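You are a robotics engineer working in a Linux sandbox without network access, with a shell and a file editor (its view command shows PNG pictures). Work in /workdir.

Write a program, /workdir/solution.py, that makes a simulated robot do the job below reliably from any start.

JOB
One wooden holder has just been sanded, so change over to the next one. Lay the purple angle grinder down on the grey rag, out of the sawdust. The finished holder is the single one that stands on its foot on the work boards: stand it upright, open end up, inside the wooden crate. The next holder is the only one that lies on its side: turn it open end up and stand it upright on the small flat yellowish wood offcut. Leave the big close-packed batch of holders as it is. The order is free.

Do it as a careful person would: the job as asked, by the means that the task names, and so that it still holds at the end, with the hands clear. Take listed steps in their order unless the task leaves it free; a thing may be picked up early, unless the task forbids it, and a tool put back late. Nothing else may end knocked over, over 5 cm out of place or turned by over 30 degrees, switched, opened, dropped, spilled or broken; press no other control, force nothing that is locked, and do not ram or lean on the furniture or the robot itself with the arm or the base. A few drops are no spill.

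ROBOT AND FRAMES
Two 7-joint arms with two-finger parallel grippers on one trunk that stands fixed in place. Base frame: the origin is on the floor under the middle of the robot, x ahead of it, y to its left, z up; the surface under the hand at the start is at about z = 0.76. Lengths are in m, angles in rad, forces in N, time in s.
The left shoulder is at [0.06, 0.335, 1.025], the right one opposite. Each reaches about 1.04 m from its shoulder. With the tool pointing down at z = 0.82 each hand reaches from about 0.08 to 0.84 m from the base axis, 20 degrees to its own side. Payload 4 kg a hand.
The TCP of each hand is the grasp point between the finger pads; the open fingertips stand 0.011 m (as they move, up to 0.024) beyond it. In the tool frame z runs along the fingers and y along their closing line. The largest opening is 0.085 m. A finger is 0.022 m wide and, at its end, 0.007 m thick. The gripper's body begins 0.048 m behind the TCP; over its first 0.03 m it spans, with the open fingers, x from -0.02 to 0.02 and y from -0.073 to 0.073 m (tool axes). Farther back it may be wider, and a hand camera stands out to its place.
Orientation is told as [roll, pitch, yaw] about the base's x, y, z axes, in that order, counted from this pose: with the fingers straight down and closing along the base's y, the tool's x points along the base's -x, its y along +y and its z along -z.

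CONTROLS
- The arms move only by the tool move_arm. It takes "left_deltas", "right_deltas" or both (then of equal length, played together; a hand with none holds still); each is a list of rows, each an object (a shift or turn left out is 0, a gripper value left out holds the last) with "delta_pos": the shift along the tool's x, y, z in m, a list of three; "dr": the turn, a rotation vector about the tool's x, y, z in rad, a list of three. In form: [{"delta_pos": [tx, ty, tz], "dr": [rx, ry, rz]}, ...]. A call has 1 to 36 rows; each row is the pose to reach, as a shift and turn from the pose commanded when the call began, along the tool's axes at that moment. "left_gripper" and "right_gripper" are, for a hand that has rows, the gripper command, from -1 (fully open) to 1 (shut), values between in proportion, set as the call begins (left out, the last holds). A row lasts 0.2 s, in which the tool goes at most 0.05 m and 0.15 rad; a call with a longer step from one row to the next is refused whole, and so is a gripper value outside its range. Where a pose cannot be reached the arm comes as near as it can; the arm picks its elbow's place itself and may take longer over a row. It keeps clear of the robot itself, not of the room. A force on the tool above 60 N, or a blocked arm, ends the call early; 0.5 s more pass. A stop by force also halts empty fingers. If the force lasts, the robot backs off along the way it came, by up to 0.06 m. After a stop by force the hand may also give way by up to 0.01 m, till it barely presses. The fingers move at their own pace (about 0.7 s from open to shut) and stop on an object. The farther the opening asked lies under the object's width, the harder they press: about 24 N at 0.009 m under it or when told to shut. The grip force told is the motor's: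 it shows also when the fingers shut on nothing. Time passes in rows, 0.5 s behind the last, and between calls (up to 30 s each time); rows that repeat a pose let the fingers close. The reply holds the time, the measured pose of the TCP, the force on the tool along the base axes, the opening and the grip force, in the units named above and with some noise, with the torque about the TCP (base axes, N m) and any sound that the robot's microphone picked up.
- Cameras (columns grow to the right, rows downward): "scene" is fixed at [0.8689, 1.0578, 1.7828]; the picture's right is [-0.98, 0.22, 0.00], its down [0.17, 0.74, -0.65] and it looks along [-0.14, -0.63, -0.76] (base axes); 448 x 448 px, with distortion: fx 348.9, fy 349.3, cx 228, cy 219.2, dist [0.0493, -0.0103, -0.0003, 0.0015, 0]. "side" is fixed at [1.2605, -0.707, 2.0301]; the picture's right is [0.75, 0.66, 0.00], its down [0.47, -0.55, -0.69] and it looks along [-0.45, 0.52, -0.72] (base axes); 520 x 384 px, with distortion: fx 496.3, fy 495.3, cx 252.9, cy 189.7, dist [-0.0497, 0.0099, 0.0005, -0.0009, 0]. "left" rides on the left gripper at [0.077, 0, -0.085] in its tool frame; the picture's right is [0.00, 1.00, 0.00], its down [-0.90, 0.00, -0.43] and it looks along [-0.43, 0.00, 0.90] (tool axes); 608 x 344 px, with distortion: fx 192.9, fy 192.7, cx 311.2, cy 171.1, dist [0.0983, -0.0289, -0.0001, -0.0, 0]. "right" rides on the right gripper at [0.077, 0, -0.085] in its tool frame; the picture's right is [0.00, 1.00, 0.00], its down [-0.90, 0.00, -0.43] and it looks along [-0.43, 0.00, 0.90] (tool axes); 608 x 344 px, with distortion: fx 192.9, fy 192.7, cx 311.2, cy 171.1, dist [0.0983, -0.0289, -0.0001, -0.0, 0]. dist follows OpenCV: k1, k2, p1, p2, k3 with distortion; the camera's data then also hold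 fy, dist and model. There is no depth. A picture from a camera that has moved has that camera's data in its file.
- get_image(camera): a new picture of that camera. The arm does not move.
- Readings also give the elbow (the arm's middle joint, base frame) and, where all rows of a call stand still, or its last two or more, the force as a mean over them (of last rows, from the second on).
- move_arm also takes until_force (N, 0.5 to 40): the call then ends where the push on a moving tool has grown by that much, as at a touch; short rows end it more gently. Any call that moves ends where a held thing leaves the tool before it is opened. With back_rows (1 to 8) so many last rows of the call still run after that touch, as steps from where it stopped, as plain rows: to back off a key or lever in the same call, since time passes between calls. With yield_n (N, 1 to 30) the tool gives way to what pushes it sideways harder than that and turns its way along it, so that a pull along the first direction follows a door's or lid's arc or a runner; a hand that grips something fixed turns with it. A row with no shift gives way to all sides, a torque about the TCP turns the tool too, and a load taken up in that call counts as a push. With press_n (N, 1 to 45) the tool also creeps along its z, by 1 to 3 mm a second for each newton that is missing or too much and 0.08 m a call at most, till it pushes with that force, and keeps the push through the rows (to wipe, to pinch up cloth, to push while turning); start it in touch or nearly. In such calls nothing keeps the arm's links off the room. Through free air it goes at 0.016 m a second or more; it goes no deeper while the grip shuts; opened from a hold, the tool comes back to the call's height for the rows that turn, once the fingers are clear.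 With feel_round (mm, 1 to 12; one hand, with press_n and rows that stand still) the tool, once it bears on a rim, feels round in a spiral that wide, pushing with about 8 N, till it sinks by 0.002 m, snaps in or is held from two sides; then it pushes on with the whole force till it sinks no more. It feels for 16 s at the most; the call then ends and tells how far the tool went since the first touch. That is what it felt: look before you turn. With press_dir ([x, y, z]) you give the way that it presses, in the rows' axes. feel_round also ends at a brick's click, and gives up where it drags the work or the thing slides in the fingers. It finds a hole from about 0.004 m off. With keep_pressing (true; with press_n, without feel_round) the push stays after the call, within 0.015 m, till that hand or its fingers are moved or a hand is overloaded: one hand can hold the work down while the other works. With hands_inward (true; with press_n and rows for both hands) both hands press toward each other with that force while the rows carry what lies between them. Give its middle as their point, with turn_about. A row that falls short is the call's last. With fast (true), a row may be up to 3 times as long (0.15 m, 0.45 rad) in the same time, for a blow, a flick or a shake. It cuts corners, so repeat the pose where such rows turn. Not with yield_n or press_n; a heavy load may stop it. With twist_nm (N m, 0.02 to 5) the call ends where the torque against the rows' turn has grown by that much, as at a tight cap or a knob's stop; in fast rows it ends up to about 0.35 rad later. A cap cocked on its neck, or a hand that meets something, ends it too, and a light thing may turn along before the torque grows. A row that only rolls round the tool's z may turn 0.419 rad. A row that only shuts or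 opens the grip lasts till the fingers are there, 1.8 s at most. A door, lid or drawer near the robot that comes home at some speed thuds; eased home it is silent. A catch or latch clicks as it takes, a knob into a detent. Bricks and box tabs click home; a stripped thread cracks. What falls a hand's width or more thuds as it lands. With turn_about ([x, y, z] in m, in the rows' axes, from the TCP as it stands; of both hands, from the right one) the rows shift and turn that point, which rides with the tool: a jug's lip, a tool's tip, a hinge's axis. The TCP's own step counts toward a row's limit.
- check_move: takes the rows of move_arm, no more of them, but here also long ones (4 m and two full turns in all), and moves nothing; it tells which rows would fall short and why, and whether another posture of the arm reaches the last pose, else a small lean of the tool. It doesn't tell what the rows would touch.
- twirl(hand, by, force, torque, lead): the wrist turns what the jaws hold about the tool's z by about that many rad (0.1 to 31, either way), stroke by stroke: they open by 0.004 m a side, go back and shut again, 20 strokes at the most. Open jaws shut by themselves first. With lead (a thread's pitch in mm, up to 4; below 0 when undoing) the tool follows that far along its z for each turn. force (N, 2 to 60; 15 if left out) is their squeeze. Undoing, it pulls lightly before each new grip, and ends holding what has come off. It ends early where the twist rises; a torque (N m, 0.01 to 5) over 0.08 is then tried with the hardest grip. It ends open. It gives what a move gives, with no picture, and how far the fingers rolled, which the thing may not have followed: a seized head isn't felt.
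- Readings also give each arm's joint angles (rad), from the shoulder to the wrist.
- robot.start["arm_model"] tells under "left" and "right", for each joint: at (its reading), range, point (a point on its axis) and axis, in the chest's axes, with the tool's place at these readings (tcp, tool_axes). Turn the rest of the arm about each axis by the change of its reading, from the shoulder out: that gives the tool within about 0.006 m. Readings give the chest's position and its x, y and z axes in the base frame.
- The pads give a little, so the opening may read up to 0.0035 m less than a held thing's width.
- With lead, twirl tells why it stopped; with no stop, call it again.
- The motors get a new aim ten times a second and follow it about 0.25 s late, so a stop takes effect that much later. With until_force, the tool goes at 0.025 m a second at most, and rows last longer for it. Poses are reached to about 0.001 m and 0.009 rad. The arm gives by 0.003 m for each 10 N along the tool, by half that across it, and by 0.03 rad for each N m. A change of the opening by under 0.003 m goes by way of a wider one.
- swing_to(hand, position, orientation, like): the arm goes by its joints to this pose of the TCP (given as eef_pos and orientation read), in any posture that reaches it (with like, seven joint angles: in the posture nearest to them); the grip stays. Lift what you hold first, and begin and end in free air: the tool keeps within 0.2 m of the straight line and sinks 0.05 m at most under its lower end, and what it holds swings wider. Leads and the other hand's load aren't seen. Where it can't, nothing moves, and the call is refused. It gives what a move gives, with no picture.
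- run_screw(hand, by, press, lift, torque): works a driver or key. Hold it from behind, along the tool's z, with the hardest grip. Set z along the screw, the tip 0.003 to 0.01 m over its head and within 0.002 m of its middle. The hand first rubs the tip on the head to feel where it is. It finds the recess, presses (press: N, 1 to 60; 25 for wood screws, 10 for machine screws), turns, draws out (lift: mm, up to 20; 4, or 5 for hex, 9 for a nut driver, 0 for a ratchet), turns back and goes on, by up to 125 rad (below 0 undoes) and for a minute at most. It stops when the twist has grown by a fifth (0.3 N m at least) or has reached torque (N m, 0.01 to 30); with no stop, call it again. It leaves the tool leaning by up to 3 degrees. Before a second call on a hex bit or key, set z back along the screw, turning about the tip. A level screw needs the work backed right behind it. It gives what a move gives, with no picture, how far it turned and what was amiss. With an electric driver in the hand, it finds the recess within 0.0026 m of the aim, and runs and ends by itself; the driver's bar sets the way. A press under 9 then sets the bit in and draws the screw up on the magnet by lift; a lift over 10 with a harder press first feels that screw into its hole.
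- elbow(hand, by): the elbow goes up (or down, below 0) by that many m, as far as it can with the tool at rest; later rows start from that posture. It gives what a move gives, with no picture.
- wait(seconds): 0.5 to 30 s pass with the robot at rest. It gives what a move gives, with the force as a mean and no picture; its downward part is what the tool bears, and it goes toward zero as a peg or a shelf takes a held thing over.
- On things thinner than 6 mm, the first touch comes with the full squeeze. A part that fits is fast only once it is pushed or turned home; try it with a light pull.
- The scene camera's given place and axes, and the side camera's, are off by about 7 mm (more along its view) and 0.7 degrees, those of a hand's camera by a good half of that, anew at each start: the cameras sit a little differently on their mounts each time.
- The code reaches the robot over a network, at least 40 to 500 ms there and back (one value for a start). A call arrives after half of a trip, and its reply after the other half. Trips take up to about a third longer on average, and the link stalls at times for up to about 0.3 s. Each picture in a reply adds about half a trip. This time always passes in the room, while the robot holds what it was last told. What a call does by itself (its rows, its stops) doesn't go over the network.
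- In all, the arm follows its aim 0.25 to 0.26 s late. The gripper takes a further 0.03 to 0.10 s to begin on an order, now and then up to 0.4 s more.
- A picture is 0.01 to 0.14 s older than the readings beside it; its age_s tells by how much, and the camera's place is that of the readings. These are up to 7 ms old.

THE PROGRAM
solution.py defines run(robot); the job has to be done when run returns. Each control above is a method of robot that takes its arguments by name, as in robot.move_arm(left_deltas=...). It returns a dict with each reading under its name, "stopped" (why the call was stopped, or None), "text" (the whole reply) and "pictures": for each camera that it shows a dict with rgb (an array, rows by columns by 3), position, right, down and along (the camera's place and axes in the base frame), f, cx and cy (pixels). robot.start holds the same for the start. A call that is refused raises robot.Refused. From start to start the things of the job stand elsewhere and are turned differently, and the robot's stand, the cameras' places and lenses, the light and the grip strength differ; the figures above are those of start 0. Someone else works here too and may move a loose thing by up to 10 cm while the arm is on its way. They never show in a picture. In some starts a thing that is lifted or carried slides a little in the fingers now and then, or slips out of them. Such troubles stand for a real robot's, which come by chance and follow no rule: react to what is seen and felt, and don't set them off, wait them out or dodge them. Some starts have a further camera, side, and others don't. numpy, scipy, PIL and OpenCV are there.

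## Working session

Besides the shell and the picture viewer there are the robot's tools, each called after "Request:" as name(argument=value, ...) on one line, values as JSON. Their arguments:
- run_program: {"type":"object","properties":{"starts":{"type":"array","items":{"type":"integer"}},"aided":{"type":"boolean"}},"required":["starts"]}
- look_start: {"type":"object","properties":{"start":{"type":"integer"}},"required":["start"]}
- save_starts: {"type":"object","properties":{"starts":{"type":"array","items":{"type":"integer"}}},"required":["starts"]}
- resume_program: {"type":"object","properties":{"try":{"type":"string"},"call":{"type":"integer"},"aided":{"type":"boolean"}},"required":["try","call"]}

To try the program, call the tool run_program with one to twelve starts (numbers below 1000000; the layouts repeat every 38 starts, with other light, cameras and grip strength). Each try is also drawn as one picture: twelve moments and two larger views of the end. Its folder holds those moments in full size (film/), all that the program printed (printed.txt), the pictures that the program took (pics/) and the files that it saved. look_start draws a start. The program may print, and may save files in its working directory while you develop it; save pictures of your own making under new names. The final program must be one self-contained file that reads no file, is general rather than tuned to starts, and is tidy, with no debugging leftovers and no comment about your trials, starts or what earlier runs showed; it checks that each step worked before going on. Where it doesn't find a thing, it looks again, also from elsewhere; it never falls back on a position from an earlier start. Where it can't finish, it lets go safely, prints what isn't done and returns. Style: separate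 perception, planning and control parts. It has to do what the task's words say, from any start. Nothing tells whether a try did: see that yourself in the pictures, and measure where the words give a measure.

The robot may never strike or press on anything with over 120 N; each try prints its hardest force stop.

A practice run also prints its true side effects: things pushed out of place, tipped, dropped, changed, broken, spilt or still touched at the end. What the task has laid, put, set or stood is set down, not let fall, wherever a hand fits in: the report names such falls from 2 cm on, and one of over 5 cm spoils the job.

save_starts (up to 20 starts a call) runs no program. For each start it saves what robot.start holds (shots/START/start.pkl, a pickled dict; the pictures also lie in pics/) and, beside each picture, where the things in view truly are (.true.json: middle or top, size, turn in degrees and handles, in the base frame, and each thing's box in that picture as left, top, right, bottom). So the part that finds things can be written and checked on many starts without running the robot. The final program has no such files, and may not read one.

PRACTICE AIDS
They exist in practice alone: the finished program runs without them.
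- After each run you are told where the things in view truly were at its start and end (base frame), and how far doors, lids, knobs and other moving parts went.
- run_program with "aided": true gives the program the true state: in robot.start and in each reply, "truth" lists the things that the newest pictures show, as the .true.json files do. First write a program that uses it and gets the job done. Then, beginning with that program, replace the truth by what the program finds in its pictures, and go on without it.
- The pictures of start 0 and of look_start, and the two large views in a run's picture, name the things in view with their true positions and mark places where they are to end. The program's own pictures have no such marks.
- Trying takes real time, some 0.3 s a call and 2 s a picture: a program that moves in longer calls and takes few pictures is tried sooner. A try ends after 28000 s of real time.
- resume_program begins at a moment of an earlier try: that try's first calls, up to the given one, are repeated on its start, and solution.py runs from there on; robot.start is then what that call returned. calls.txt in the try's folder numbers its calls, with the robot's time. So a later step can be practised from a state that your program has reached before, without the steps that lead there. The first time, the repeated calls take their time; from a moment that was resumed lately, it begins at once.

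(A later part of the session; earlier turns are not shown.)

```bash
cd /workdir && cat src/50_plan.py
```

```text
# =============================================================================
# Planning: reach, clearance and routes
# =============================================================================

APPROACH = 0.09         # the hand comes in, and backs out, this far along its fingers
VIEW_DISTANCE = 0.31
LEAST_CLEARANCE = 0.010
GOOD_CLEARANCE = 0.035
SHOULDER_TORQUE = 34.8                # N m
ARM_WEIGHTS = (19.4, 18.9, 10.4)      # N: the arm's own weight, shared out to elbow, wrist and TCP
FOREARM_BALL = np.array([(0.0, 0.0, 0.0, 0.055)])


@dataclass
class Box:
    pose: Pose
    half: tuple
    flare: float = 0.0    # how much wider it gets per unit of its height

    def distance(self, points):
        x, y, z = np.moveaxis(self.pose.local(points), -1, 0)
        wider = self.flare * np.clip(z, -self.half[2], self.half[2])
        x, y, z = np.abs(x) - self.half[0] - wider, np.abs(y) - self.half[1] - wider, np.abs(z) - self.half[2]
        outside = np.sqrt(x.clip(0) ** 2 + y.clip(0) ** 2 + z.clip(0) ** 2)
        return outside + np.minimum(np.maximum(np.maximum(x, y), z), 0)


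def slab(top):
    """All of the bench up to this height."""
    return Box(Pose((0.8, 0.3, top - 0.5)), (1.0, 1.5, 0.5))


def holder_boxes(holder):
    return [Box(holder, (holder_width(0.0), holder_width(0.0), HOLDER_HALF), np.tan(HOLDER_TAPER))]


def crate_boxes(crate):
    (x, y), z, wall, post = CRATE_HALF, CRATE_HEIGHT / 2, CRATE_WALL / 2, CRATE_POST / 2
    parts = [((side * (x - wall), 0, z), (wall, y, z)) for side in (-1, 1)]
    parts += [((0, side * (y - wall), z), (x, wall, z)) for side in (-1, 1)]
    parts += [((a * (x - CRATE_WALL - post), b * (y - CRATE_WALL - post), z), (post, post, z))
              for a in (-1, 1) for b in (-1, 1)]
    return [Box(crate @ Pose(centre), half) for centre, half in parts]


def grinder_boxes(grinder):
    return [Box(grinder @ Pose(((GRINDER_TAIL + 0.06) / 2, 0, 0)), ((0.06 - GRINDER_TAIL) / 2, 0.031, 0.033)),
            Box(grinder @ Pose(((GRINDER_NOSE + 0.06) / 2, 0, 0)), ((GRINDER_NOSE - 0.06) / 2, 0.04, 0.04)),
            Box(grinder @ Pose(GRINDER_PAD), (GRINDER_PAD_RADIUS, 0.016, GRINDER_PAD_RADIUS))]


def offcut_boxes(offcut):
    return [Box(offcut @ Pose((0, 0, OFFCUT_HEIGHT / 2)), (0.041, 0.041, OFFCUT_HEIGHT / 2))]


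def rag_boxes(rag, ground, height=0.03):
    (x, y), size, angle = cv2.minAreaRect(rag.outline)
    return [Box(flat_pose(x, y, ground, deg(angle)), (size[0] / 2 - 0.015, size[1] / 2 - 0.015, height))]


HOLDER_BALLS = np.array([(a * (holder_width(z) - 0.008), b * (holder_width(z) - 0.008), z, 0.009)
                         for a, b in itertools.product((-1, 0, 1), repeat=2)
                         for z in (-0.05, -0.025, 0.0, 0.025, 0.05)])
GRINDER_BALLS = np.array(
    [(x, 0, 0, 0.032) for x in np.arange(GRINDER_TAIL + 0.025, GRINDER_NOSE - 0.02, 0.025)]
    + [(*(GRINDER_PAD + 0.042 * np.array([np.cos(a), 0, np.sin(a)])), 0.014) for a in np.arange(10) * np.pi / 5])


def balls_in(frame, balls):
    return np.column_stack([frame.place(balls[:, :3]), balls[:, 3]])


def clearance(poses, balls, boxes):
    """For each pose, the least distance between balls that ride with it and the boxes."""
    centres = poses.place(balls[:, :3])
    least = np.full(centres.shape[:-2], 1.0)
    low, high = centres.reshape(-1, 3).min(0), centres.reshape(-1, 3).max(0)
    for box in boxes:
        if np.linalg.norm(box.pose.p - box.pose.p.clip(low, high)) < np.linalg.norm(box.half) + 0.15:
            least = np.minimum(least, np.min(box.distance(centres) - balls[:, 3], -1))
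    return least


def tightness(clear, least=LEAST_CLEARANCE, good=GOOD_CLEARANCE):
    """A cost: 0 with good clearance, 1 with the least allowed, infinite below it."""
    return np.where(clear < least, np.inf, ramp(clear, good, least) ** 2)


@dataclass
class Scene:
    """What is known of the bench."""

    ground: float
    crate: Pose
    finished: Pose
    next: Pose
    offcut: Pose
    grinder: Pose
    rag: Rag
    bench: BenchMap

    def boxes(self, *without):
        """Boxes round all that a hand must keep clear of, but for the parts named."""
        parts = {"bench": [slab(self.ground - 0.008)],
                 "crate": crate_boxes(self.crate), "finished": holder_boxes(self.finished),
                 "next": holder_boxes(self.next), "offcut": offcut_boxes(self.offcut),
                 "grinder": grinder_boxes(self.grinder), "rag": rag_boxes(self.rag, self.ground)}
        return [box for name, boxes in parts.items() if name not in without for box in boxes]


class Reach:
    """What one arm can reach with its elbow up."""

    def __init__(self, start, side):
        model = start["arm_model"][side]
        self.side = side
        self.mirror = 1 if side == "left" else -1
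        joints = np.array([model["point"][1], model["point"][3], model["point"][5], model["tcp"]])
        self.shoulder = np.array(start["chest position"]) + np.array(start["chest axes"]).T @ joints[0]
        self.upper, self.fore, self.hand = np.linalg.norm(np.diff(joints, axis=0), axis=1)
        self.nearest, self.farthest = 0.29, self.upper + self.fore - 0.008

    def _span(self, tool):
        return tool.backed(self.hand).p - self.shoulder

    def joints(self, tool, like=None):
        """The joint angles; of the wrist's two postures, the less wound one, or the one nearer to `like`."""
        span = self._span(tool)
        length, heading = np.linalg.norm(span, axis=-1), heading_of(span)
        a, b = self.upper, self.fore
        elbow = np.pi - np.arccos(np.clip((a * a + b * b - length ** 2) / (2 * a * b), -1, 1))
        lift = np.arccos(span[..., 2] / length) - np.arccos(
            np.clip((a * a + length ** 2 - b * b) / (2 * a * length), -1, 1))
        angles = np.stack([heading, lift + elbow], -1)
        forearm = Rotation.from_euler("ZY", angles.reshape(-1, 2)).as_matrix().reshape(tool.R.shape)
        m = np.swapaxes(forearm, -1, -2) @ tool.R * (-1, -1, 1)
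        wrist = np.stack([self.mirror * np.arctan2(m[..., 1, 2], m[..., 0, 2]), np.arccos(m[..., 2, 2].clip(-1, 1)),
                          self.mirror * np.arctan2(m[..., 2, 1], -m[..., 2, 0])], -1)
        flipped = wrap(wrist * (1, -1, 1) + (np.pi, 0, np.pi))
        if like is None:
            flip = np.abs(flipped[..., ::2]).max(-1) + 1.0 < np.abs(wrist[..., ::2]).max(-1)
        else:
            wrist, flipped = (like[4:] + wrap(angles - like[4:]) for angles in (wrist, flipped))
            flip = np.abs(flipped - like[4:]).sum(-1) < np.abs(wrist - like[4:]).sum(-1)
        return np.concatenate([np.stack([-self.mirror * heading, lift, 0 * lift, elbow], -1),
                               np.where(flip[..., None], flipped, wrist)], -1)

    def tools(self, joints):
        """The tool's poses at rows of joint angles."""
        heading, lift, elbow = -self.mirror * joints[:, 0], joints[:, 1], joints[:, 3]
        upper, fore = (Rotation.from_euler("ZY", np.column_stack([heading, pitch])) for pitch in (lift, lift + elbow))
        R = (fore * Rotation.from_euler("ZYZ", joints[:, 4:] * (self.mirror, 1, self.mirror))).as_matrix() * (-1, -1, 1)
        return Pose(self.shoulder + upper.apply(self.upper * UP) + fore.apply(self.fore * UP), R).backed(-self.hand)

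    def way(self, start, goal, like):
        """Close-set poses from start to goal: straight, or joint by joint where the wrist would wind up."""
        count = 3 + int(np.linalg.norm(goal.p - start.p) / 0.012 + angle_between(start, goal) / 0.06)
        straight = self.within(between(start, goal, np.linspace(0, 1, count)))
        first, last = self.joints(start, like), self.joints(goal)
        joints = self.joints(straight, (first + last) / 2)
        if np.abs(np.diff(np.vstack([first, joints, last]), axis=0)).max() < 0.25 and np.abs(joints[:, 5]).max() < 2.0:
            return straight
        return self.tools(np.linspace(first, last, 3 + int(np.abs(last - first).sum() / 0.05)))

    def cost(self, tool):
        """How awkward a pose is; infinite if it is out of reach."""
        length, q = np.linalg.norm(self._span(tool), axis=-1), self.joints(tool)
        roll, bend = np.abs(q[..., 4::2]).max(-1), np.abs(q[..., 5])
        cost = (0.5 * ramp(length, self.farthest - 0.03, self.farthest) ** 2 + ramp(length, 0.40, self.nearest) ** 2
                + 0.08 * roll + ramp(roll, 1.9, 2.7) + ramp(bend, 1.6, 1.95) + 0.4 * ramp(q[..., 5], 0.4, 0.0)
                + ramp(np.abs(q[..., 0]), 1.2, 2.0))
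        able = (length > self.nearest) & (length < self.farthest) & (roll < 2.7) & (bend < 1.95)
        return np.where(able, cost, np.inf)

    def elbow(self, tool):
        swing, lift = np.moveaxis(self.joints(tool)[..., :2] * (-self.mirror, 1), -1, 0)
        return self.shoulder + self.upper * np.stack(
            [np.sin(lift) * np.cos(swing), np.sin(lift) * np.sin(swing), np.cos(lift)], -1)

    def payload(self, tool):
        """The weight that the shoulder's motor can lift at this pose, besides the arm's own."""
        points = [self.elbow(tool), tool.backed(self.hand).p, tool.p]
        outward = self._span(tool) * (1, 1, 0)
        outward /= np.linalg.norm(outward, axis=-1, keepdims=True)
        levers = [np.sum((point - self.shoulder) * outward, -1) for point in points]
        return (SHOULDER_TORQUE - np.tensordot(ARM_WEIGHTS, levers, 1)) / np.maximum(levers[-1], 0.1)

    def within(self, tool, margin=0.0):
        """The pose, shifted level towards or away from the shoulder if it is out of reach."""
        span = self._span(tool)
        flat = np.linalg.norm(span[..., :2], axis=-1)
        limits = [np.sqrt(np.maximum(r * r - span[..., 2] ** 2, 0.01))
                  for r in (self.nearest - 0.01 + margin, self.farthest + 0.002 - margin)]
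        return tool.shifted(span * (1, 1, 0) * (np.clip(flat, *limits) / flat - 1)[..., None])

    def eased(self, tool):
        """The pose brought within reach, and turned about the TCP if the wrist cannot bend that far."""
        for _ in range(3):
            tool = self.within(tool)
            joints = self.joints(tool)
            if abs(joints[5]) > 1.93:
                joints[5] = joints[5].clip(-1.85, 1.85)
                tool = Pose(tool.p, self.tools(joints[None]).R[0])
        return self.within(tool)

    def heading_to(self, point):
        return heading_of(np.asarray(point)[..., :2] - self.shoulder[:2])


def travel_cost(joints, other_joints):
    return 0.12 * np.abs(joints - other_joints).sum(-1)


def whole_hand(opening=MAX_OPENING, load=None):
    return np.vstack([hand_balls(opening), CAMERA_BALLS] + ([] if load is None else [load]))


def access_cost(reach, tools, boxes, opening=MAX_OPENING):
    """The cost of coming in to each of these poses along the fingers, or of backing out of it."""
    cost = reach.cost(tools)
    hand = whole_hand(opening)
    worst = np.zeros_like(cost)
    for back in np.linspace(0, APPROACH, 4):
        able = np.isfinite(cost + worst)
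        if able.any():
            worst[able] = np.maximum(worst[able], tightness(clearance(tools[able].backed(back), hand, boxes)))
    able = np.isfinite(cost + worst)
    if able.any():
        wrist, elbow = tools[able].backed(reach.hand).p, reach.elbow(tools[able])
        forearm = Pose([wrist + share * (elbow - wrist) for share in (0.25, 0.5, 0.75)])
        worst[able] += tightness(clearance(forearm, FOREARM_BALL, boxes).min(0))
    return cost + worst + 0.3 * reach.cost(reach.within(tools.backed(APPROACH)))


def between(start, end, shares):
    """Poses on the straight way from one to the other."""
    shares = np.asarray(shares, float)[:, None]
    spin = Rotation.from_rotvec(shares * rotvec_of(end.R @ start.R.T)).as_matrix()
    return Pose(start.p + shares * (end.p - start.p), spin @ start.R)


def angle_between(a, b):
    return np.linalg.norm(rotvec_of(a.R.T @ b.R))


def plan_route(reach, start, like, goal, balls, boxes, above):
    """Legs to the goal, each an array of close-set poses: up, across above a given height, and down."""
    def straight(a, b):
        return reach.within(between(a, b, np.linspace(0, 1, 3 + int(np.linalg.norm(b.p - a.p) / 0.012))))

    def room(leg):
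        return clearance(leg, balls, boxes).min()

    leaving, arriving = (min(room(end), GOOD_CLEARANCE) - 0.003 for end in (start, goal))
    direct = reach.way(start, goal, like)
    if np.linalg.norm(direct.p - start.p, axis=1).max() < 0.06 and room(direct) >= min(leaving, arriving):
        return [direct]
    best, best_slack, below = None, -np.inf, boxes + [slab(above)]
    for height in np.arange(min(start.p[2], goal.p[2]), max(1.30, start.p[2] + 0.01), 0.02):
        for back in (0.0, 0.06):
            a, b = (end.backed(back * (end.p[2] < height)) for end in (start, goal))
            a, b = (reach.eased(end.shifted(max(height - end.p[2], 0) * UP)) for end in (a, b))
            legs = [straight(start, a), reach.way(a, b, like), straight(b, goal)]
            slack = min(room(legs[0]) - leaving, room(legs[2]) - arriving,
                        clearance(legs[1], balls, below).min() - GOOD_CLEARANCE + 0.005)
            if slack >= 0:
                return legs
            if slack > best_slack:
                best, best_slack = legs, slack
    if best_slack < min(0.002 - min(leaving, arriving), -0.002):
        raise Trouble("no clear way")
    return best


def out_of_sight(tools, points, balls, crate):
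    """For each tool pose, the share of the points that its camera cannot see past the hand, its load and the crate."""
    cameras = tools @ CAMERA_IN_TOOL
    rays = (points - cameras.p[:, None]) @ cameras.R
    hidden = (np.abs(rays[..., 0]) > 1.3 * rays[..., 2]) | (np.abs(rays[..., 1]) > 0.8 * rays[..., 2])
    rays /= np.linalg.norm(rays, axis=-1, keepdims=True)
    for centre, radius in zip(CAMERA_IN_TOOL.local(balls[:, :3]), balls[:, 3] + 0.008):
        if centre[2] > 0.02:
            hidden |= rays @ centre > np.sqrt(max(centre @ centre - radius ** 2, 0))
    if crate is not None:
        hidden |= [hidden_by(crate, eye, points) for eye in cameras.p]
    return hidden.mean(1)


def outline_points(scene, name):
    """Some points round a thing that a picture of it should show."""
    if name == "crate":
        return scene.crate.place([(*corner, CRATE_HEIGHT + 0.001) for corner, _ in rectangle(*CRATE_HALF)]
                                 + [(*np.add(*side) / 2, CRATE_HEIGHT + 0.001) for side in rectangle(*CRATE_HALF)])
    middle = np.r_[scene.rag.middle, scene.ground] if name == "rag" else getattr(scene, name).p
    radius = 0.11 if name in ("rag", "grinder") else 0.045
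    return middle + radius * np.array([level(a) for a in np.arange(8) * np.pi / 4]) + 0.02 * UP


def search_height(scene, name):
    """A hand that keeps above this height cannot meet the thing, wherever it has got to."""
    return scene.ground + (CRATE_HEIGHT if name == "crate" else 2 * HOLDER_HALF)


def brink_cost(scene, points):
    """What is carried is kept over the bench, where it can be picked up again if it slips."""
    return 4 * ramp(scene.bench.margin(points), 0.07, 0.0)


def plan_viewpoints(reach, like, scene, name, count, opening, load):
    """Tool poses from which the camera has a thing in plain view, from well apart."""
    balls, boxes = whole_hand(opening, load), scene.boxes() + [slab(search_height(scene, name))]
    points = outline_points(scene, name)
    target = points.mean(0)
    options = []
    for side, slant, raised in itertools.product(deg(np.arange(-80, 81, 20)), deg((0, 15, 30, 45)), deg((15, 0))):
        heading = reach.heading_to(target) + side
        axes = tool_axes(heading, slant + raised)
        eye = target - VIEW_DISTANCE * (np.sin(slant) * level(heading) - np.cos(slant) * UP)
        options.append(Pose(eye - axes @ CAMERA_IN_TOOL.p, axes))
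    tools = reach.within(Pose.stack(options), 0.03)
    eyes, joints = (tools @ CAMERA_IN_TOOL).p, reach.joints(tools)
    cost = (reach.cost(tools) + tightness(clearance(tools, balls, boxes), 0.03, 0.06)
            + 4 * out_of_sight(tools, points, balls, scene.crate) + (load is not None) * brink_cost(scene, tools.p))
    chosen = []
    while len(chosen) < count and np.isfinite(cost.min()):
        best = np.argmin(cost + travel_cost(joints, like))
        chosen.append(tools[best])
        like, cost = joints[best], cost + 3 * ramp(np.linalg.norm(eyes - eyes[best], axis=1), 0.7 * VIEW_DISTANCE, 0)
    return chosen


def plan_glance(reach, like, scene, name, tool, balls, boxes):
    """A pose on the way to the tool's from which the camera sees a support past the held thing."""
    forward = unit((tool.z + tool.R[:, 0]) * (1, 1, 0))
    across = np.cross(UP, forward)
    heights = (0.23, 0.28) if name == "crate" else (0.04, 0.08, 0.13)
    options, detours = [], []
    for back, side, up, yaw, dip in itertools.product((0, 0.06, 0.12, 0.18), (0, 0.08, -0.08), heights,
                                                      deg((0, 22, -22, 45, -45)), deg((0, 20, 40, 55))):
        shift = side * across - back * forward + up * UP
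        options.append(Pose(tool.p + shift, turn(yaw * UP) @ turn(dip * across) @ tool.R))
        detours.append(4 * np.linalg.norm(shift))
    tools = Pose.stack(options)
    joints = reach.joints(tools)
    detours += travel_cost(joints, like) + 3 * travel_cost(joints, reach.joints(tool))
    cost = (reach.cost(tools) + tightness(clearance(tools, balls, boxes), 0.02, 0.05) + brink_cost(scene, tools.p)
            + 10 * out_of_sight(tools, outline_points(scene, name), balls, scene.crate) + detours)
    if not np.isfinite(cost.min()):
        raise Trouble(f"no place to look at the {NAMES[name]} from")
    return tools[np.argmin(cost)]


@dataclass
class Transfer:
    """With the tool at `pick`, bring a thing to `target`: by a "drag" or "slide", to a "rest" or to its "place"."""

    pick: Pose
    target: Pose
    kind: str


def plan_slide(reach, scene, name, balls, picks, pick_costs, onward_cost, kind="slide"):
    """A straight slide of a thing along the boards, to where the cost of going on with it is least.

    It comes no nearer to anything that it is close to already, and never passes over the rag."""
    thing = getattr(scene, name)
    grips, opening = thing.inverse() @ picks, MAX_OPENING * (kind == "slide")
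    things = scene.boxes(name, "bench", "rag") + rag_boxes(scene.rag, scene.ground, 0.3)
    at_first = [min(clearance(thing, balls, [box]), 0.010) - 0.002 for box in things]
    best, plan = np.inf, None
    for heading in deg(np.arange(0, 360, 7.5)):
        targets = Pose(thing.p + np.outer(np.arange(0.02, 0.36, 0.02), level(heading)), thing.R)
        squeeze = [tightness(np.minimum.accumulate(clearance(targets, balls, [box])), least, 0.03)
                   for box, least in zip(things, at_first)]
        cost = 5 * gap(targets.p, thing.p) + np.max(squeeze, 0) + brink_cost(scene, targets.p)
        hopeful = cost + pick_costs.min() < best
        if not hopeful.any():
            continue
        targets = targets[hopeful]
        cost = ((cost[hopeful] + onward_cost(targets))[:, None] + pick_costs
                + access_cost(reach, targets[:, None] @ grips, scene.boxes(name, "rag"), opening))
        if cost.min() < best:
            best = cost.min()
            target, grip = np.unravel_index(np.argmin(cost), cost.shape)
            plan = Transfer(picks[grip], targets[target], kind)
    if plan is None:
        raise NoPlan(f"the {NAMES[name]} can be neither lifted where it is nor slid to a better place")
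    return plan
```

```bash
cd /workdir && cat src/52_holder.py src/54_crate.py src/56_grinder.py; cat dev/rec.py dev/chaos.py dev/calls.py dev/lib.py
```

```text
# =============================================================================
# Planning: moving a holder
# =============================================================================

REGRIP_COST = 2.0
SAFE_REACH = 0.80   # a holder that falls no farther out than this can be picked up again
SHALLOW = 0.022     # a grip this far back from a lying holder's axis keeps the fingers clear of cloth under it


@dataclass
class Places:
    """Poses at which a holder may be put down, with a cost for each."""

    poses: Pose
    costs: np.ndarray


def holder_grips():
    """Grips across two opposite walls, in the holder's frame, with their costs."""
    grips, costs = [], []
    palm = hand_balls(0.066)
    palm = palm[np.abs(palm[:, 1]) < 0.03]
    for lean in (0, 10, 20, 25, 30, 35, 40, 45, 50, 55, 60, 65, 70, 80, 90, 100, 110, 120, 130, 140, 150, 165):
        spots = (0.042, 0.030) if lean < 70 else (0.030, 0.0) if lean <= 100 else (-0.02, -0.04)
        backs = (0.0, 0.012, SHALLOW) if 70 <= lean <= 110 else (0.0, 0.012)
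        for along, back, roll in itertools.product(spots, backs, (0.0, np.pi)):
            grip = Pose(along * UP, tool_axes(0.0, deg(lean), roll)).backed(back)
            if clearance(grip, palm, holder_boxes(Pose())) > 0.006 and grip.p[2] < 0.046:
                grips.append(grip)
                costs.append(15 * back + 8 * abs(along) + 0.1 * (roll > 0) + 1.2 * (back == SHALLOW))
    return Pose.stack(grips), np.array(costs)


GRIPS, GRIP_COSTS = holder_grips()
QUARTERS = Pose.stack([Pose(R=turn(k * np.pi / 2 * UP)) for k in range(4)])


def from_above(tools):
    return (tools.z[..., 2] < 0.02) & (np.abs(tools.R[..., 2, 1]) < 0.6)


def attitude_cost(tools):
    """The hand is best pointed downwards, with its camera on top."""
    return 3 * ramp(tools.z[..., 2], -0.15, 0.02) + 0.5 * ramp(tools.R[..., 2, 0], 0.0, -0.5)


def holder_access(reach, holders, grips, boxes, like=None):
    """Costs [pose, quarter turn, grip] of the open hand coming to holders at these poses.

    `like` are, for each grip, the joint angles that the arm comes from."""
    cost = np.full((len(holders), 4, len(grips)), np.inf)
    for k in range(4):
        tools = (holders @ QUARTERS[k])[:, None] @ grips
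        usable = from_above(tools)
        if usable.any():
            tools = tools[usable]
            cost[:, k][usable] = access_cost(reach, tools, boxes) + attitude_cost(tools)
            if like is not None:
                cost[:, k][usable] += travel_cost(reach.joints(tools), like[np.nonzero(usable)[1]])
    return cost


def holder_picks(reach, holder, boxes, slants):
    """For each grip, the cost and the tool pose of its best pick; it may be turned by one of the slants."""
    best, picks = np.full(len(GRIPS), np.inf), Pose(GRIPS.p, GRIPS.R)
    hand = hand_balls(MAX_OPENING)
    for slant, k in itertools.product(slants, range(4)):
        tools = holder @ QUARTERS[k] @ GRIPS
        tools, slant_cost = Pose(tools.p, turn(slant) @ tools.R), 8 * np.linalg.norm(slant)
        usable = from_above(tools) & (best > slant_cost)
        if not usable.any():
            continue
        tools, cost = tools[usable], np.full(len(GRIPS), np.inf)
        room = np.min([clearance(tools.backed(back), hand, holder_boxes(holder))
                       for back in np.arange(0, 0.06, 0.01)], 0)
        cost[usable] = (access_cost(reach, tools, boxes) + tightness(room, 0.002, 0.007) + slant_cost
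                        + attitude_cost(tools))
        better = cost < best
        best[better] = cost[better]
        picks.p[better], picks.R[better] = tools.p[better[usable]], tools.R[better[usable]]
    return best + GRIP_COSTS, picks


def fingertip_poses(reach, holder, boxes):
    """Costs and poses of the shut hand with its fingertips on top of a lying holder."""
    top = holder.p + holder_width(0.0) * UP
    sides, leans = np.transpose(list(itertools.product(deg(np.arange(-80, 81, 20)), deg(np.arange(0, 56, 9)))))
    tools = Pose.stack([Pose(top + 0.011 * np.sin(lean) * UP, tool_axes(reach.heading_to(top) + side, lean))
                        for side, lean in zip(sides, leans)]).backed(fingertip(0.0))
    return access_cost(reach, tools, boxes, 0.0) + leans, tools


def plan_holder_slide(reach, scene, name):
    """Moves a holder to where it can be gripped squarely: in a slanted grip, or else under the fingertips."""
    holder, boxes = getattr(scene, name), scene.boxes(name)
    lying = stance_of(holder) == "lying"

    def onward_cost(targets):
        clutter = np.min(gap(targets.p[:, None], scene.bench.bare), 1, initial=0.1) * ~in_crate(scene.crate, targets.p)
        return np.min(holder_access(reach, targets, GRIPS[::3], boxes) + GRIP_COSTS[::3], (1, 2)) + 20 * clutter

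    def slide(costs, tools, kind):
        few = np.argsort(costs)[:8]
        return plan_slide(reach, scene, name, HOLDER_BALLS, tools[few], costs[few], onward_cost, kind)

    angles = deg((0, 6, -6, 12, -12, 16, -16, 20, -20, 25, -25))
    slants = [spin * UP + roll * holder.z for spin in angles for roll in (angles if lying else [0.0])]
    try:
        return slide(*holder_picks(reach, holder, boxes, slants), "slide")
    except NoPlan:
        if not lying:
            raise
    return slide(*fingertip_poses(reach, holder, boxes), "drag")


def best_places(reach, places, grips, boxes, like=None):
    """For each grip, the cost and the holder's pose of its best placing."""
    cost = holder_access(reach, places.poses, grips, boxes, like) + places.costs[:, None, None]
    cost = cost.reshape(-1, len(grips))
    index, quarter = np.divmod(cost.argmin(0), 4)
    return cost.min(0), places.poses[index] @ QUARTERS[quarter]


def crate_places(reach, scene):
    """Upright on the crate's floor, the middle preferred."""
    spots = scene.crate.place(list(itertools.product(np.linspace(-0.12, 0.12, 13), np.linspace(-0.08, 0.08, 9), [0])))
    spots = spots[np.argsort(gap(spots, reach.shoulder))[:70]]
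    poses = Pose.stack([holder_pose("standing", x, y, reach.heading_to((x, y)) + side, scene.ground + CRATE_FLOOR)
                        for x, y, _ in spots for side in deg((0, 18, -18, 36, -36))])
    room = clearance(poses, HOLDER_BALLS, crate_boxes(scene.crate))
    return Places(poses, 2 * gap(poses.p, scene.crate.p) + tightness(room, 0.015, 0.04))


def offcut_places(reach, scene):
    """Upright on the middle of the offcut; square with it, all four feet bear best."""
    turns = deg(np.arange(-45, 45, 7.5))
    return Places(Pose.stack([holder_pose("standing", *scene.offcut.p[:2], scene.offcut.yaw + angle,
                                          scene.ground + OFFCUT_HEIGHT) for angle in turns]), 0.5 * np.abs(turns))


def resting_places(reach, scene, name, stance, count=12):
    """On bare boards well within reach, for putting a holder down in between."""
    holder = getattr(scene, name)
    spots = np.column_stack([scene.bench.bare, np.full(len(scene.bench.bare), scene.ground + 0.02)])
    room = clearance(Pose(spots), np.zeros((1, 4)), scene.boxes(name, "bench"))
    cost = (tightness(room, 0.08, 0.16) + gap(spots, holder.p) + 3 * np.abs(gap(spots, reach.shoulder) - 0.58)
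            + np.where(in_crate(scene.crate, spots), np.inf, 0))
    poses = []
    while count and np.isfinite(cost.min()):
        spot = spots[np.argmin(cost)]
        cost[gap(spots, spot) < 0.06] = np.inf
        count -= 1
        poses += [holder_pose(stance, *spot[:2], yaw, scene.ground)
                  for yaw in deg(np.arange(0, 360 if stance == "lying" else 90, 15))]
    if not poses:
        raise NoPlan("no bare spot on the boards")
    poses = Pose.stack(poses)
    room = clearance(Pose(poses.p), np.zeros((1, 4)), scene.boxes(name, "bench"))
    return Places(poses, gap(poses.p, holder.p) + 0.5 * tightness(room, 0.05, 0.16))


def plan_holder(reach, scene, name, places):
    """The next transfer of a holder towards the places: directly, or to a rest where it can be taken anew."""
    holder, boxes = getattr(scene, name), scene.boxes(name)
    pick_cost, picks = holder_picks(reach, holder, boxes, np.outer(deg((0, 4, -4, 8, -8)), UP))
    if not np.isfinite(pick_cost).any():
        return plan_holder_slide(reach, scene, name)
    place_cost, targets = best_places(reach, places, GRIPS, boxes)
    if not np.isfinite(place_cost).any():
        raise NoPlan("the holder's place cannot be reached")
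    picking, placing = reach.joints(picks), reach.joints(targets @ GRIPS)
    grip = np.argmin(pick_cost + place_cost + travel_cost(picking, placing))
    direct = pick_cost[grip] + place_cost[grip]
    plan = Transfer(picks[grip], targets[grip], "place")
    if direct < REGRIP_COST + pick_cost.min() + (place_cost + GRIP_COSTS).min():
        return plan

    takes = np.nonzero(pick_cost < pick_cost.min() + 1.5)[0]
    gives = np.nonzero(place_cost < place_cost.min() + 1.0)[0]
    rests = resting_places(reach, scene, name, "standing" if stance_of(holder) == "standing" else "lying")
    onward = holder_access(reach, rests.poses, GRIPS[gives], boxes, placing[gives]) + (place_cost + GRIP_COSTS)[gives]
    cost = (REGRIP_COST + pick_cost[takes] + holder_access(reach, rests.poses, GRIPS[takes], boxes, picking[takes])
            + (rests.costs + onward.min((1, 2)).clip(max=20))[:, None, None])
    if not np.isfinite(min(cost.min(), direct)):
        raise NoPlan("no room to take the holder anew")
    if direct + travel_cost(picking, placing)[grip] < cost.min():
        return plan
    rest, quarter, take = np.unravel_index(np.argmin(cost), cost.shape)
    return Transfer(picks[takes[take]], rests.poses[rest] @ QUARTERS[quarter], "rest")


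def plan_drawing_in(reach, tool, balls, boxes):
    """A level move that brings a load away from the far edge of the bench before it is raised."""
    headings = reach.heading_to(tool.p) + deg(np.arange(140, 221, 20))
    ways = Pose([tool.p + np.outer(np.arange(0, 0.25, 0.02), level(heading)) for heading in headings], tool.R)
    room = np.minimum.accumulate(clearance(ways, balls, boxes), 1)
    cost = (tightness(room, min(room[0, 0], 0.02) - 0.002) + reach.cost(ways) + gap(ways.p, tool.p)
            + 10 * np.maximum(gap(ways.p, reach.shoulder) - SAFE_REACH, 0))
    return ways[np.unravel_index(np.argmin(cost), cost.shape)]


def firmly_seated(in_hand):
    """Whether the middle of the pads is well on the holder's walls."""
    return holder_boxes(in_hand)[0].distance(np.zeros(3)) < -0.006


def over_a_rest(scene, name):
    """Whether a held holder would come to rest well if it were lowered straight down."""
    holder = getattr(scene, name)
    rise = holder.p[2] - scene.ground - (HOLDER_HALF if stance_of(holder) != "lying" else holder_width(0.0))
    room = clearance(holder.shifted(-rise * UP), HOLDER_BALLS, scene.boxes(name, "bench", "offcut"))
    return (rise < 0.07 and room > 0.005 and scene.bench.margin(holder.p) > 0.04
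            and not np.sin(deg(15)) < abs(holder.z[2]) < np.cos(deg(15)))


def plan_placing(reach, like, scene, name, places, grip):
    """The best of the places for a holder that is held with this grip."""
    cost, targets = best_places(reach, places, Pose.stack([grip]), scene.boxes(name), like[None])
    if not np.isfinite(cost[0]):
        raise Trouble("the holder cannot be put there as it is held")
    return targets[0]


# =============================================================================
# Planning: drawing a far crate within reach, and pushing it back
# =============================================================================

CRATE_RIM_BALLS = np.array([(*(a + (b - a) * share), z, 0.001) for a, b in np.array(rectangle(*CRATE_HALF))
                            for share in np.arange(0, 1, 0.05) for z in (0.015, 0.06)])
CRATE_GRIPS = GRIPS[(GRIPS.z[:, 2] < -0.45) & (GRIPS.R[:, 2, 0] >= 0)]


def with_crate_at(scene, crate):
    """The scene after the crate has been moved, with what is in it."""
    inside = in_crate(scene.crate, scene.finished.p)
    return replace(scene, crate=crate,
                   finished=crate @ scene.crate.inverse() @ scene.finished if inside else scene.finished)


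def wall_point(crate, outward):
    """Where a line from the crate's middle in this direction comes out of its wall, and the wall's normal."""
    k = np.argmax([level(crate.yaw + k * np.pi / 2) @ outward for k in range(4)])
    normal = level(crate.yaw + k * np.pi / 2)
    return crate.p + CRATE_HALF[k % 2] * outward / (outward @ normal), normal


def hand_at_wall(reach, scene, shift):
    """A pose of the shut hand just off the near wall's top slat, from which it can move the crate by this shift."""
    pulling = shift @ (reach.shoulder - scene.crate.p) > 0
    point, normal = wall_point(scene.crate, shift if pulling else -shift)
    aside = wrap(reach.heading_to(point) - heading_of(-normal))
    options, costs = [], []
    for lean, share, off, depth in itertools.product(deg(np.arange(15, 56, 5)), (0, 0.3, 0.6, 1),
                                                     np.arange(0.02, 0.085, 0.004), (0.018, 0.012, 0.006)):
        options.append(Pose(point + (-off if pulling else off) * normal + (CRATE_HEIGHT - depth) * UP,
                            tool_axes(heading_of(-normal) + share * aside, lean)))
        costs.append(lean + 0.3 * abs(share * aside) + 5 * off - 40 * depth)
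    tools = Pose.stack(options)
    cost = (reach.cost(tools) + reach.cost(tools.shifted(shift + 0.025 * unit(shift))) + costs
            + tightness(clearance(tools, whole_hand(0.0), scene.boxes()), 0.008, 0.009))
    if not np.isfinite(cost.min()):
        raise NoPlan("the crate's wall cannot be reached")
    return tools[np.argmin(cost)]


def can_shift(reach, scene, shift):
    try:
        hand_at_wall(reach, scene, shift)
    except NoPlan:
        return False
    return True


def crate_work_cost(reach, scene):
    """The cost of standing the finished holder in the crate, and of first taking it out if it has fallen in."""
    boxes, holder = scene.boxes("finished"), scene.finished
    cost = best_places(reach, crate_places(reach, scene), CRATE_GRIPS, boxes)[0].min()
    if in_crate(scene.crate, holder.p) and np.isfinite(cost):
        middle = Pose((*scene.crate.p[:2], holder.p[2]), holder.R)
        there, moved = holder_access(reach, Pose.stack([holder, middle]), GRIPS, boxes).min((1, 2))
        cost += min(there, 3 + min(moved, 3) + fingertip_poses(reach, holder, boxes)[0].min(), 20)
    return cost


def plan_crate_pull(reach, scene):
    """The shift of the crate that best brings its floor within reach; zero if none is needed."""
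    best, best_shift = crate_work_cost(reach, scene), np.zeros(3)
    others = scene.boxes("crate", "bench", "finished" if in_crate(scene.crate, scene.finished.p) else None)
    towards = unit((reach.shoulder - scene.crate.p) * (1, 1, 0))
    for normal in (level(scene.crate.yaw + k * np.pi / 2) for k in range(4)):
        if normal @ towards < 0.4 or not can_shift(reach, scene, 0.02 * normal):
            continue
        for distance in np.arange(0.02, 0.21, 0.02):
            crate = scene.crate.shifted(distance * normal)
            cost = 1.0 + 3 * distance + tightness(clearance(crate, CRATE_RIM_BALLS, others), 0.008, 0.025)
            if cost >= best:
                break
            cost += crate_work_cost(reach, with_crate_at(scene, crate))
            if cost < best:
                best, best_shift = cost, distance * normal
    if not np.isfinite(best):
        raise NoPlan("the crate's floor is out of reach, and there is no room to draw it nearer")
    return best_shift


# =============================================================================
# Planning: moving the grinder
# =============================================================================

GRINDER_BALANCE = 0.030        # its centre of weight, along its axis
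GRINDER_WEIGHT = 15.5          # N
GRINDER_CARRY_HEIGHT = 0.070   # above where it lies
GRINDER_BEARINGS = np.array([GRINDER_PAD, (GRINDER_TAIL + 0.025, 0, 0), (GRINDER_NECK, 0, 0)])
CORD_BALLS = np.array([(GRINDER_TAIL - back, 0, 0, radius) for back, radius in ((0.03, 0.02), (0.07, 0.04))])


def axis_frame(grinder):
    """The grinder's frame without its roll about its own axis."""
    return flat_pose(*grinder.p, grinder.yaw)


def grinder_grips(grinder, spots):
    """Grips across the body at these spots along it, in the grinder's frame, with their costs.

    A steeper lean would bring the palm onto the switch."""
    grips, costs = [], []
    for along, lean, tip, roll in itertools.product(spots, deg((-10, 0, 10, 15, 20, 24, 28)), deg((0, -8, 8)), (0, np.pi)):
        grips.append(Pose((along, 0, 0), turn([tip, 0, 0]) @ tool_axes(0.0, lean, roll)))
        costs.append(ramp(lean, deg(15), deg(30)) ** 2 + 3 * abs(tip) + 0.3 * (roll > 0) + 5 * abs(along - spots[0]))
    return grinder.inverse() @ axis_frame(grinder) @ Pose.stack(grips), np.array(costs)


def carrying_grips(grinder):
    """At the centre of weight, or just behind the switch if that has rolled to the side."""
    switch_aside = abs(grinder.R[2, 2]) < 0.75
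    return grinder_grips(grinder, [0.012 if switch_aside else GRINDER_BALANCE])


def carrying_cost(reach, tools, boxes):
    spare = np.minimum(reach.payload(tools), reach.payload(tools.shifted(GRINDER_CARRY_HEIGHT * UP))) - GRINDER_WEIGHT
    return access_cost(reach, tools, boxes) + tightness(spare, 1.0, 3.0)


def plan_grinder_placing(reach, scene, grips):
    """For each grip, the cost and the grinder's pose of its best placing.

    As much of it as may be lies on the cloth. Its tail stays on the side it comes from, or the cord would sweep the rag."""
    targets, costs = [], []
    for spin, dx, dy in itertools.product(deg(np.arange(-70, 91, 10)), *[np.linspace(-0.02, 0.02, 5)] * 2):
        target = Pose((*(scene.rag.middle + (dx, dy)), scene.ground + GRINDER_LYING_HEIGHT),
                      scene.grinder.spun(spin).R)
        margins = [cv2.pointPolygonTest(scene.rag.outline, (x, y), True) for x, y, _ in target.place(GRINDER_BEARINGS)]
        targets.append(target)
        cord_drawn = gap(*(pose.place((GRINDER_TAIL, 0, 0)) for pose in (target, scene.grinder)))
        costs.append(0.2 * abs(spin) + 15 * cord_drawn + 2000 * (dx * dx + dy * dy)
                     + ramp(np.array(margins), 0.015, -0.035).sum())
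    targets, things = Pose.stack(targets), scene.boxes("grinder", "rag", "bench")
    costs += (tightness(clearance(targets, GRINDER_BALLS, things), 0.012, 0.05)
              + 2 * ramp(clearance(targets, CORD_BALLS, things), 0.04, -0.02))
    cost = carrying_cost(reach, targets[:, None] @ grips, scene.boxes("grinder", "rag")) + costs[:, None]
    return cost.min(0), targets[cost.argmin(0)]


def plan_grinder_slide(reach, scene):
    """A slide that brings the grinder near enough for the arm to lift it."""
    lifts, lift_cost = carrying_grips(scene.grinder)

    def onward_cost(targets):
        return np.min(carrying_cost(reach, targets[:, None] @ lifts, scene.boxes("grinder")) + lift_cost, 1)

    grips, costs = grinder_grips(scene.grinder, [GRINDER_BALANCE - 0.02, -0.01, -0.035])
    picks = scene.grinder @ grips
    costs += access_cost(reach, picks, scene.boxes("grinder", "rag"))
    return plan_slide(reach, scene, "grinder", GRINDER_BALLS, picks, costs, onward_cost)


def plan_grinder(reach, scene):
    """The next transfer of the grinder: onto the rag if the arm can lift it where it lies, else a slide."""
    grips, cost = carrying_grips(scene.grinder)
    picks = scene.grinder @ grips
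    cost += carrying_cost(reach, picks, scene.boxes("grinder", "rag"))
    if not np.isfinite(cost).any():
        return plan_grinder_slide(reach, scene)
    place_cost, targets = plan_grinder_placing(reach, scene, grips)
    grip = np.argmin(cost + place_cost)
    if not np.isfinite(cost[grip] + place_cost[grip]):
        raise NoPlan("the rag cannot be reached with the grinder")
    return Transfer(picks[grip], targets[grip], "place")


# ---- dev tail: record calls
import pickle as _pk
class _Rec:
    def __init__(self, robot):
        self._r=robot; self.start=robot.start; self.Refused=robot.Refused; self.log=[]; self.truth=list(robot.start.get('truth') or []); self.t=0; self.last=[]
    def __getattr__(self,name):
        f=getattr(self._r,name)
        def call(**kw):
            try: r=f(**kw)
            except self._r.Refused as e:
                self.log.append((name,kw,str(e))); print('   REFUSED',name,e); raise
            self.log.append((name,kw,r)); self.t=r.get('time_s',self.t)
            if r.get('truth'): self.truth=list(r['truth'])+self.truth; self.last=list(r['truth'])
            if r.get('stopped') and 'until_force' not in kw: print('   STOP',len(self.log),name,r['stopped'])
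            if name=='check_move' and any('fall short' in k for k in r): print('   CHECK',len(self.log),r['text'][28:150].replace('\n',' '))
            for k in r:
                if 'sound' in k or 'heard' in k: print('   SOUND',len(self.log),k,r[k])
            return r
        return call
def tr(truth,name,f=lambda t:True):
    for t in truth:
        if t['name']==name and f(t): return t
def ld(tool): return f"({tool.p[0]:.3f},{tool.p[1]:.3f},{tool.p[2]:.3f} h{np.degrees(heading_of(tool.z)):.0f} l{np.degrees(np.arccos(np.clip(-tool.z[2],-1,1))):.0f}{'^' if tool.R[2,0]>0 else 'v'})"
_run=run
def run(robot):
    rec=_Rec(robot); _R[0]=rec
    try: _run(rec)
    finally: _pk.dump(dict(start=dict(robot.start),log=rec.log),open('log.pkl','wb'))
def _trace():
    import time
    def err(name,pose,rec):
        key={'finished':'rough wooden holder','next':'rough wooden holder','offcut':'wood offcut','grinder':'angle grinder','crate':'crate'}[name]
        T=[t for t in rec.last if t['name']==key]
        if not T: return ''
        c=lambda t:np.array(t.get('centre',t.get('top')))
        t=min(T,key=lambda t:np.linalg.norm(c(t)-pose.p))
        return f" err{np.round((pose.p-c(t))*1000).astype(int).tolist()} tilt {np.degrees(np.arccos(np.clip(pose.z[2],-1,1))):.0f}/{t.get('tilt')}"
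    def wrapm(cls,m,fmt):
        f=getattr(cls,m)
        def g(self,*a,**k):
            r=f(self,*a,**k); print(f'{len(_R[0].log):4d}',m,fmt(self,r,*a,**k)); return r
        setattr(cls,m,g)
    def wrapf(n,fmt):
        f=globals()[n]
        def g(*a,**k):
            r=f(*a,**k); s=fmt(r,*a,**k)
            if s is not None: print(f'{len(_R[0].log):4d}',n,s)
            return r
        globals()[n]=g
    sure=trusted
    def _sure(name,s):
        print(f'{len(_R[0].log):4d} see',name,None if s is None else f'{s.score:.2f} {s.pose.p.round(3)}'+err(name,s.pose,_R[0])); return sure(name,s)
    globals()['trusted']=_sure
    wrapm(Model,'track',lambda self,r,v,p,c=None:f"{r.score:.2f} d{np.round((r.pose.p-p.p)*1000).astype(int).tolist()}"+err({id(CRATE_WIRES):'crate',id(OFFCUT_WIRES):'offcut',id(GRINDER_BODY):'grinder'}.get(id(self),'next'),r.pose,_R[0]))
    wrapm(HeldHolder,'find',lambda self,r,v,t,h:f"{r.score:.2f} d{np.round((r.pose.p-(t@h).p)*1000).astype(int).tolist()} {np.degrees(angle_between(r.pose,t@h)):.0f}deg"+err('next',r.pose,_R[0]))
    wrapf('plan_holder',lambda r,re,S,n,*a:f'{ld(r.pick)} skew {np.degrees(np.arccos(np.abs((r.pick.inverse()@getattr(S,n)).R[1,:2]).max().clip(0,1))):.0f} -> {r.target.p.round(3)} {r.kind}')
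    wrapf('plan_grinder',lambda r,*a:f'{ld(r.pick)} -> {r.target.p.round(3)} {r.kind}')
    wrapf('plan_crate_pull',lambda r,*a:r.round(3) if r.any() else None)
    wrapf('find_rag',lambda r,*a:None if r is None else f'{r.middle.round(3)} area {cv2.contourArea(r.outline):.3f}')
    wrapm(Arm,'feel_towards',lambda self,r,g,*a:f'{r} left {np.linalg.norm(g.p-self.pose.p)*1000:.0f}mm {ld(self.pose)}')
    wrapm(Handler,'grasp',lambda self,r,n,p:f'{self.arm.width}')
    wrapm(Arm,'swing',lambda self,r,g:ld(g))
_R=[None]; _trace()
import builtins as _b
_out=open('trace.txt','w')
def print(*a):
    _b.print(*a,file=_out,flush=True)
    if str(a[0]).startswith(('Putt','Giv','Try','Not','   STOP','   REF','   SOU')): _b.print(len(_R[0].log),*a)


# ---- dev: forced drops while carrying a holder
_CH=dict(left=4,hand=None,rng=None)
_hinit=Handler.__init__
def _hi(self,*a):
    _hinit(self,*a); _CH['hand']=self; _CH['rng']=np.random.default_rng(int(abs(self.arm.joints.sum())*1e5)+SEED)
Handler.__init__=_hi
_arun=Arm._run
def _crun(self,poses,**m):
    h=_CH['hand']
    if h and h.held in ('finished','next') and self is h.arm and _CH['left'] and np.linalg.norm(poses[-1].p-self.pose.p)>0.05 and _CH['rng'].random()<0.3:
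        _CH['left']-=1; n=_CH['rng'].integers(2,len(poses)+1)
        _arun(self,poses[:n]); p=self.pose@h.in_hand
        print('Try CHAOS drop at',p.p.round(3),stance_of(p))
        self.set_fingers(shut=False)
        if p.p[2]-h.scene.ground<0.12: self.move(self.pose.backed(0.07))
        self.set_fingers(shut=True); raise Trouble('chaos')
    _arun(self,poses,**m)
Arm._run=_crun
Job.grinder_on_rag=lambda self:True
SEED=2
import sys; sys.path.insert(0,'/workdir/dev')
from lib import *
L=Log(sys.argv[1]); a,b=int(sys.argv[2]),int(sys.argv[3])
for i in range(a,b+1):
    n,k,r=L.log[i-1]
    if isinstance(r,str): print(i,n,'REF',r[:100]); continue
    if n=='check_move': continue
    if n=='get_image':
        c=tr(r.get('truth') or [],'crate'); print(i,n,c and (c['top'],c['yaw'])); continue
    t=L.tool(i); print(i,n,len(k.get('left_deltas',[])),f"({t.p[0]:.3f},{t.p[1]:.3f},{t.p[2]:.3f})",ld(t)[-12:],'F',r['left_force'],'w',r['left_width'],'t',r['time_s'],(r.get('stopped') or '')[:60])
import sys,pickle,time,glob,os
for _f in sorted(glob.glob('/workdir/src/*.py')): exec(compile(open(_f).read(),_f,'exec'))
def tr(truth,name,f=lambda t:True):
    for t in truth:
        if t['name']==name and f(t): return t
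def overlay(v,items,scale=1):
    im=cv2.resize(np.ascontiguousarray(v.rgb[...,::-1]).astype(np.uint8),None,fx=scale,fy=scale,interpolation=cv2.INTER_CUBIC)
    for W,pose in items:
        P=pose.place(W.points); s=v.pose.p-P
        vis=np.maximum((W.faces@pose.R.T*s).sum(1),(W.other_faces@pose.R.T*s).sum(1))>0
        for q in (v.project(P[vis])+0.5)*scale-0.5: cv2.circle(im,(int(round(q[0])),int(round(q[1]))),0 if scale<2 else 1,(0,255,0),-1)
    return im
def survey(f):
    D=pickle.load(open(f,'rb'))
    V=[View(s['pic'],hand_balls(0.085)) for s in D['shots'] if s['hand']=='left']
    c=f+'.cal'
    if os.path.exists(c): p,R,z=pickle.load(open(c,'rb')); M=Pose(p,R)
    else: M,z=calibrate(V); pickle.dump((M.p,M.R,z),open(c,'wb'))
    for v in V: v.pose=v.given@M
    T=D['start']['truth']+sum((s['truth'] for s in D['shots']),[])
    return V,M,z,T,D
sys.path.insert(0,'/workdir/dev')
class FakeBench:
    def __init__(s,bare,off): s.bare,s.off=bare,off
    def margin(s,p): p=np.asarray(p)[...,:2]-s.off; return np.minimum(np.minimum(p[...,0]-0.325,1.13-p[...,0]),1.05-p[...,1])
def true_scene(s):
    import summ
    T=summ.truth(s); z=0.782
    c=tr(T,'crate'); h=tr(T,'rough wooden holder',lambda t:t['tilt']<30); l=tr(T,'rough wooden holder',lambda t:t['tilt']>30); o=tr(T,'wood offcut'); g=tr(T,'angle grinder'); r=tr(T,'grey rag')
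    G=Grid((-0.15,0.15),(-0.2,0.15),0.004); rag=G.points(0)[...,:2].reshape(-1,2); O=(np.array([[.725,.086],[.695,.205],[.645,.28],[.535,.275],[.511,.043]])-[.6,.189]).astype(np.float32); rag=np.array([p for p in rag if cv2.pointPolygonTest(O,tuple(p),False)>0])+r['centre'][:2]; rag=Rag(cv2.convexHull(rag.astype(np.float32)),np.array(r['centre'][:2])+[0.006,-0.005])
    off=np.array(l['centre'][:2])-[0.635,0.82]
    bare=Grid((0.38,1.1),(0.1,0.95),0.032).points(0)[...,:2].reshape(-1,2)+off
    S=Scene(z,flat_pose(*c['top'][:2],z,deg(c['yaw'])),holder_pose('standing',*h['centre'][:2],deg(h['yaw']),z),holder_pose('lying',*l['centre'][:2],deg(110),z),flat_pose(*o['centre'][:2],z,deg(o['yaw'])),flat_pose(*g['centre'],deg(-4)),rag,FakeBench(bare,off))
    return S,pickle.load(open(f'/workdir/shots/{s}/start.pkl','rb'))
def ld(tool): return f"({tool.p[0]:.2f},{tool.p[1]:.2f},{tool.p[2]:.2f} h{np.degrees(heading_of(tool.z)):.0f} l{np.degrees(np.arccos(-tool.z[2])):.0f}{'^' if tool.R[2,0]>0 else 'v'})"
class Log:
    def __init__(self,run):
        f=f'/workdir/runs/{run}/log.pkl'; D=pickle.load(open(f,'rb')); self.start=D['start']; self.log=D['log']; self.run=run
        self.pics=[i for i,(n,k,r) in enumerate(self.log,1) if n=='get_image']
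        c=f+'.cal'
        if os.path.exists(c): p,R,self.z=pickle.load(open(c,'rb')); self.M=Pose(p,R)
        else:
            self.M=Pose(); self.M,self.z=calibrate([self.view(i) for i in self.pics[:8]]); pickle.dump((self.M.p,self.M.R,self.z),open(c,'wb'))
    def reading(self,i):
        for n,k,r in self.log[:i][::-1]:
            if isinstance(r,dict) and 'left_eef_pos' in r: return r
    def tool(self,i):
        r=self.reading(i); return Pose(r['left_eef_pos'],Rotation.from_euler('xyz',r['left_orientation']).as_matrix()@TOOL_DOWN)
    def picture(self,i): return self.log[i-1][2]['pictures']['left']
    def view(self,i,**k):
        v=View(self.picture(i),hand_balls(self.reading(i)['left_width']),**k); v.pose=v.given@self.M; return v
    def truth(self,i): return self.log[i-1][2].get('truth') or []
def sheet(ims,cols,f='/workdir/pics/sheet.png'):
    ims=list(ims)
    while len(ims)%cols: ims.append(ims[0]*0)
    cv2.imwrite(f,np.vstack([np.hstack(ims[i:i+cols]) for i in range(0,len(ims),cols)]))
```

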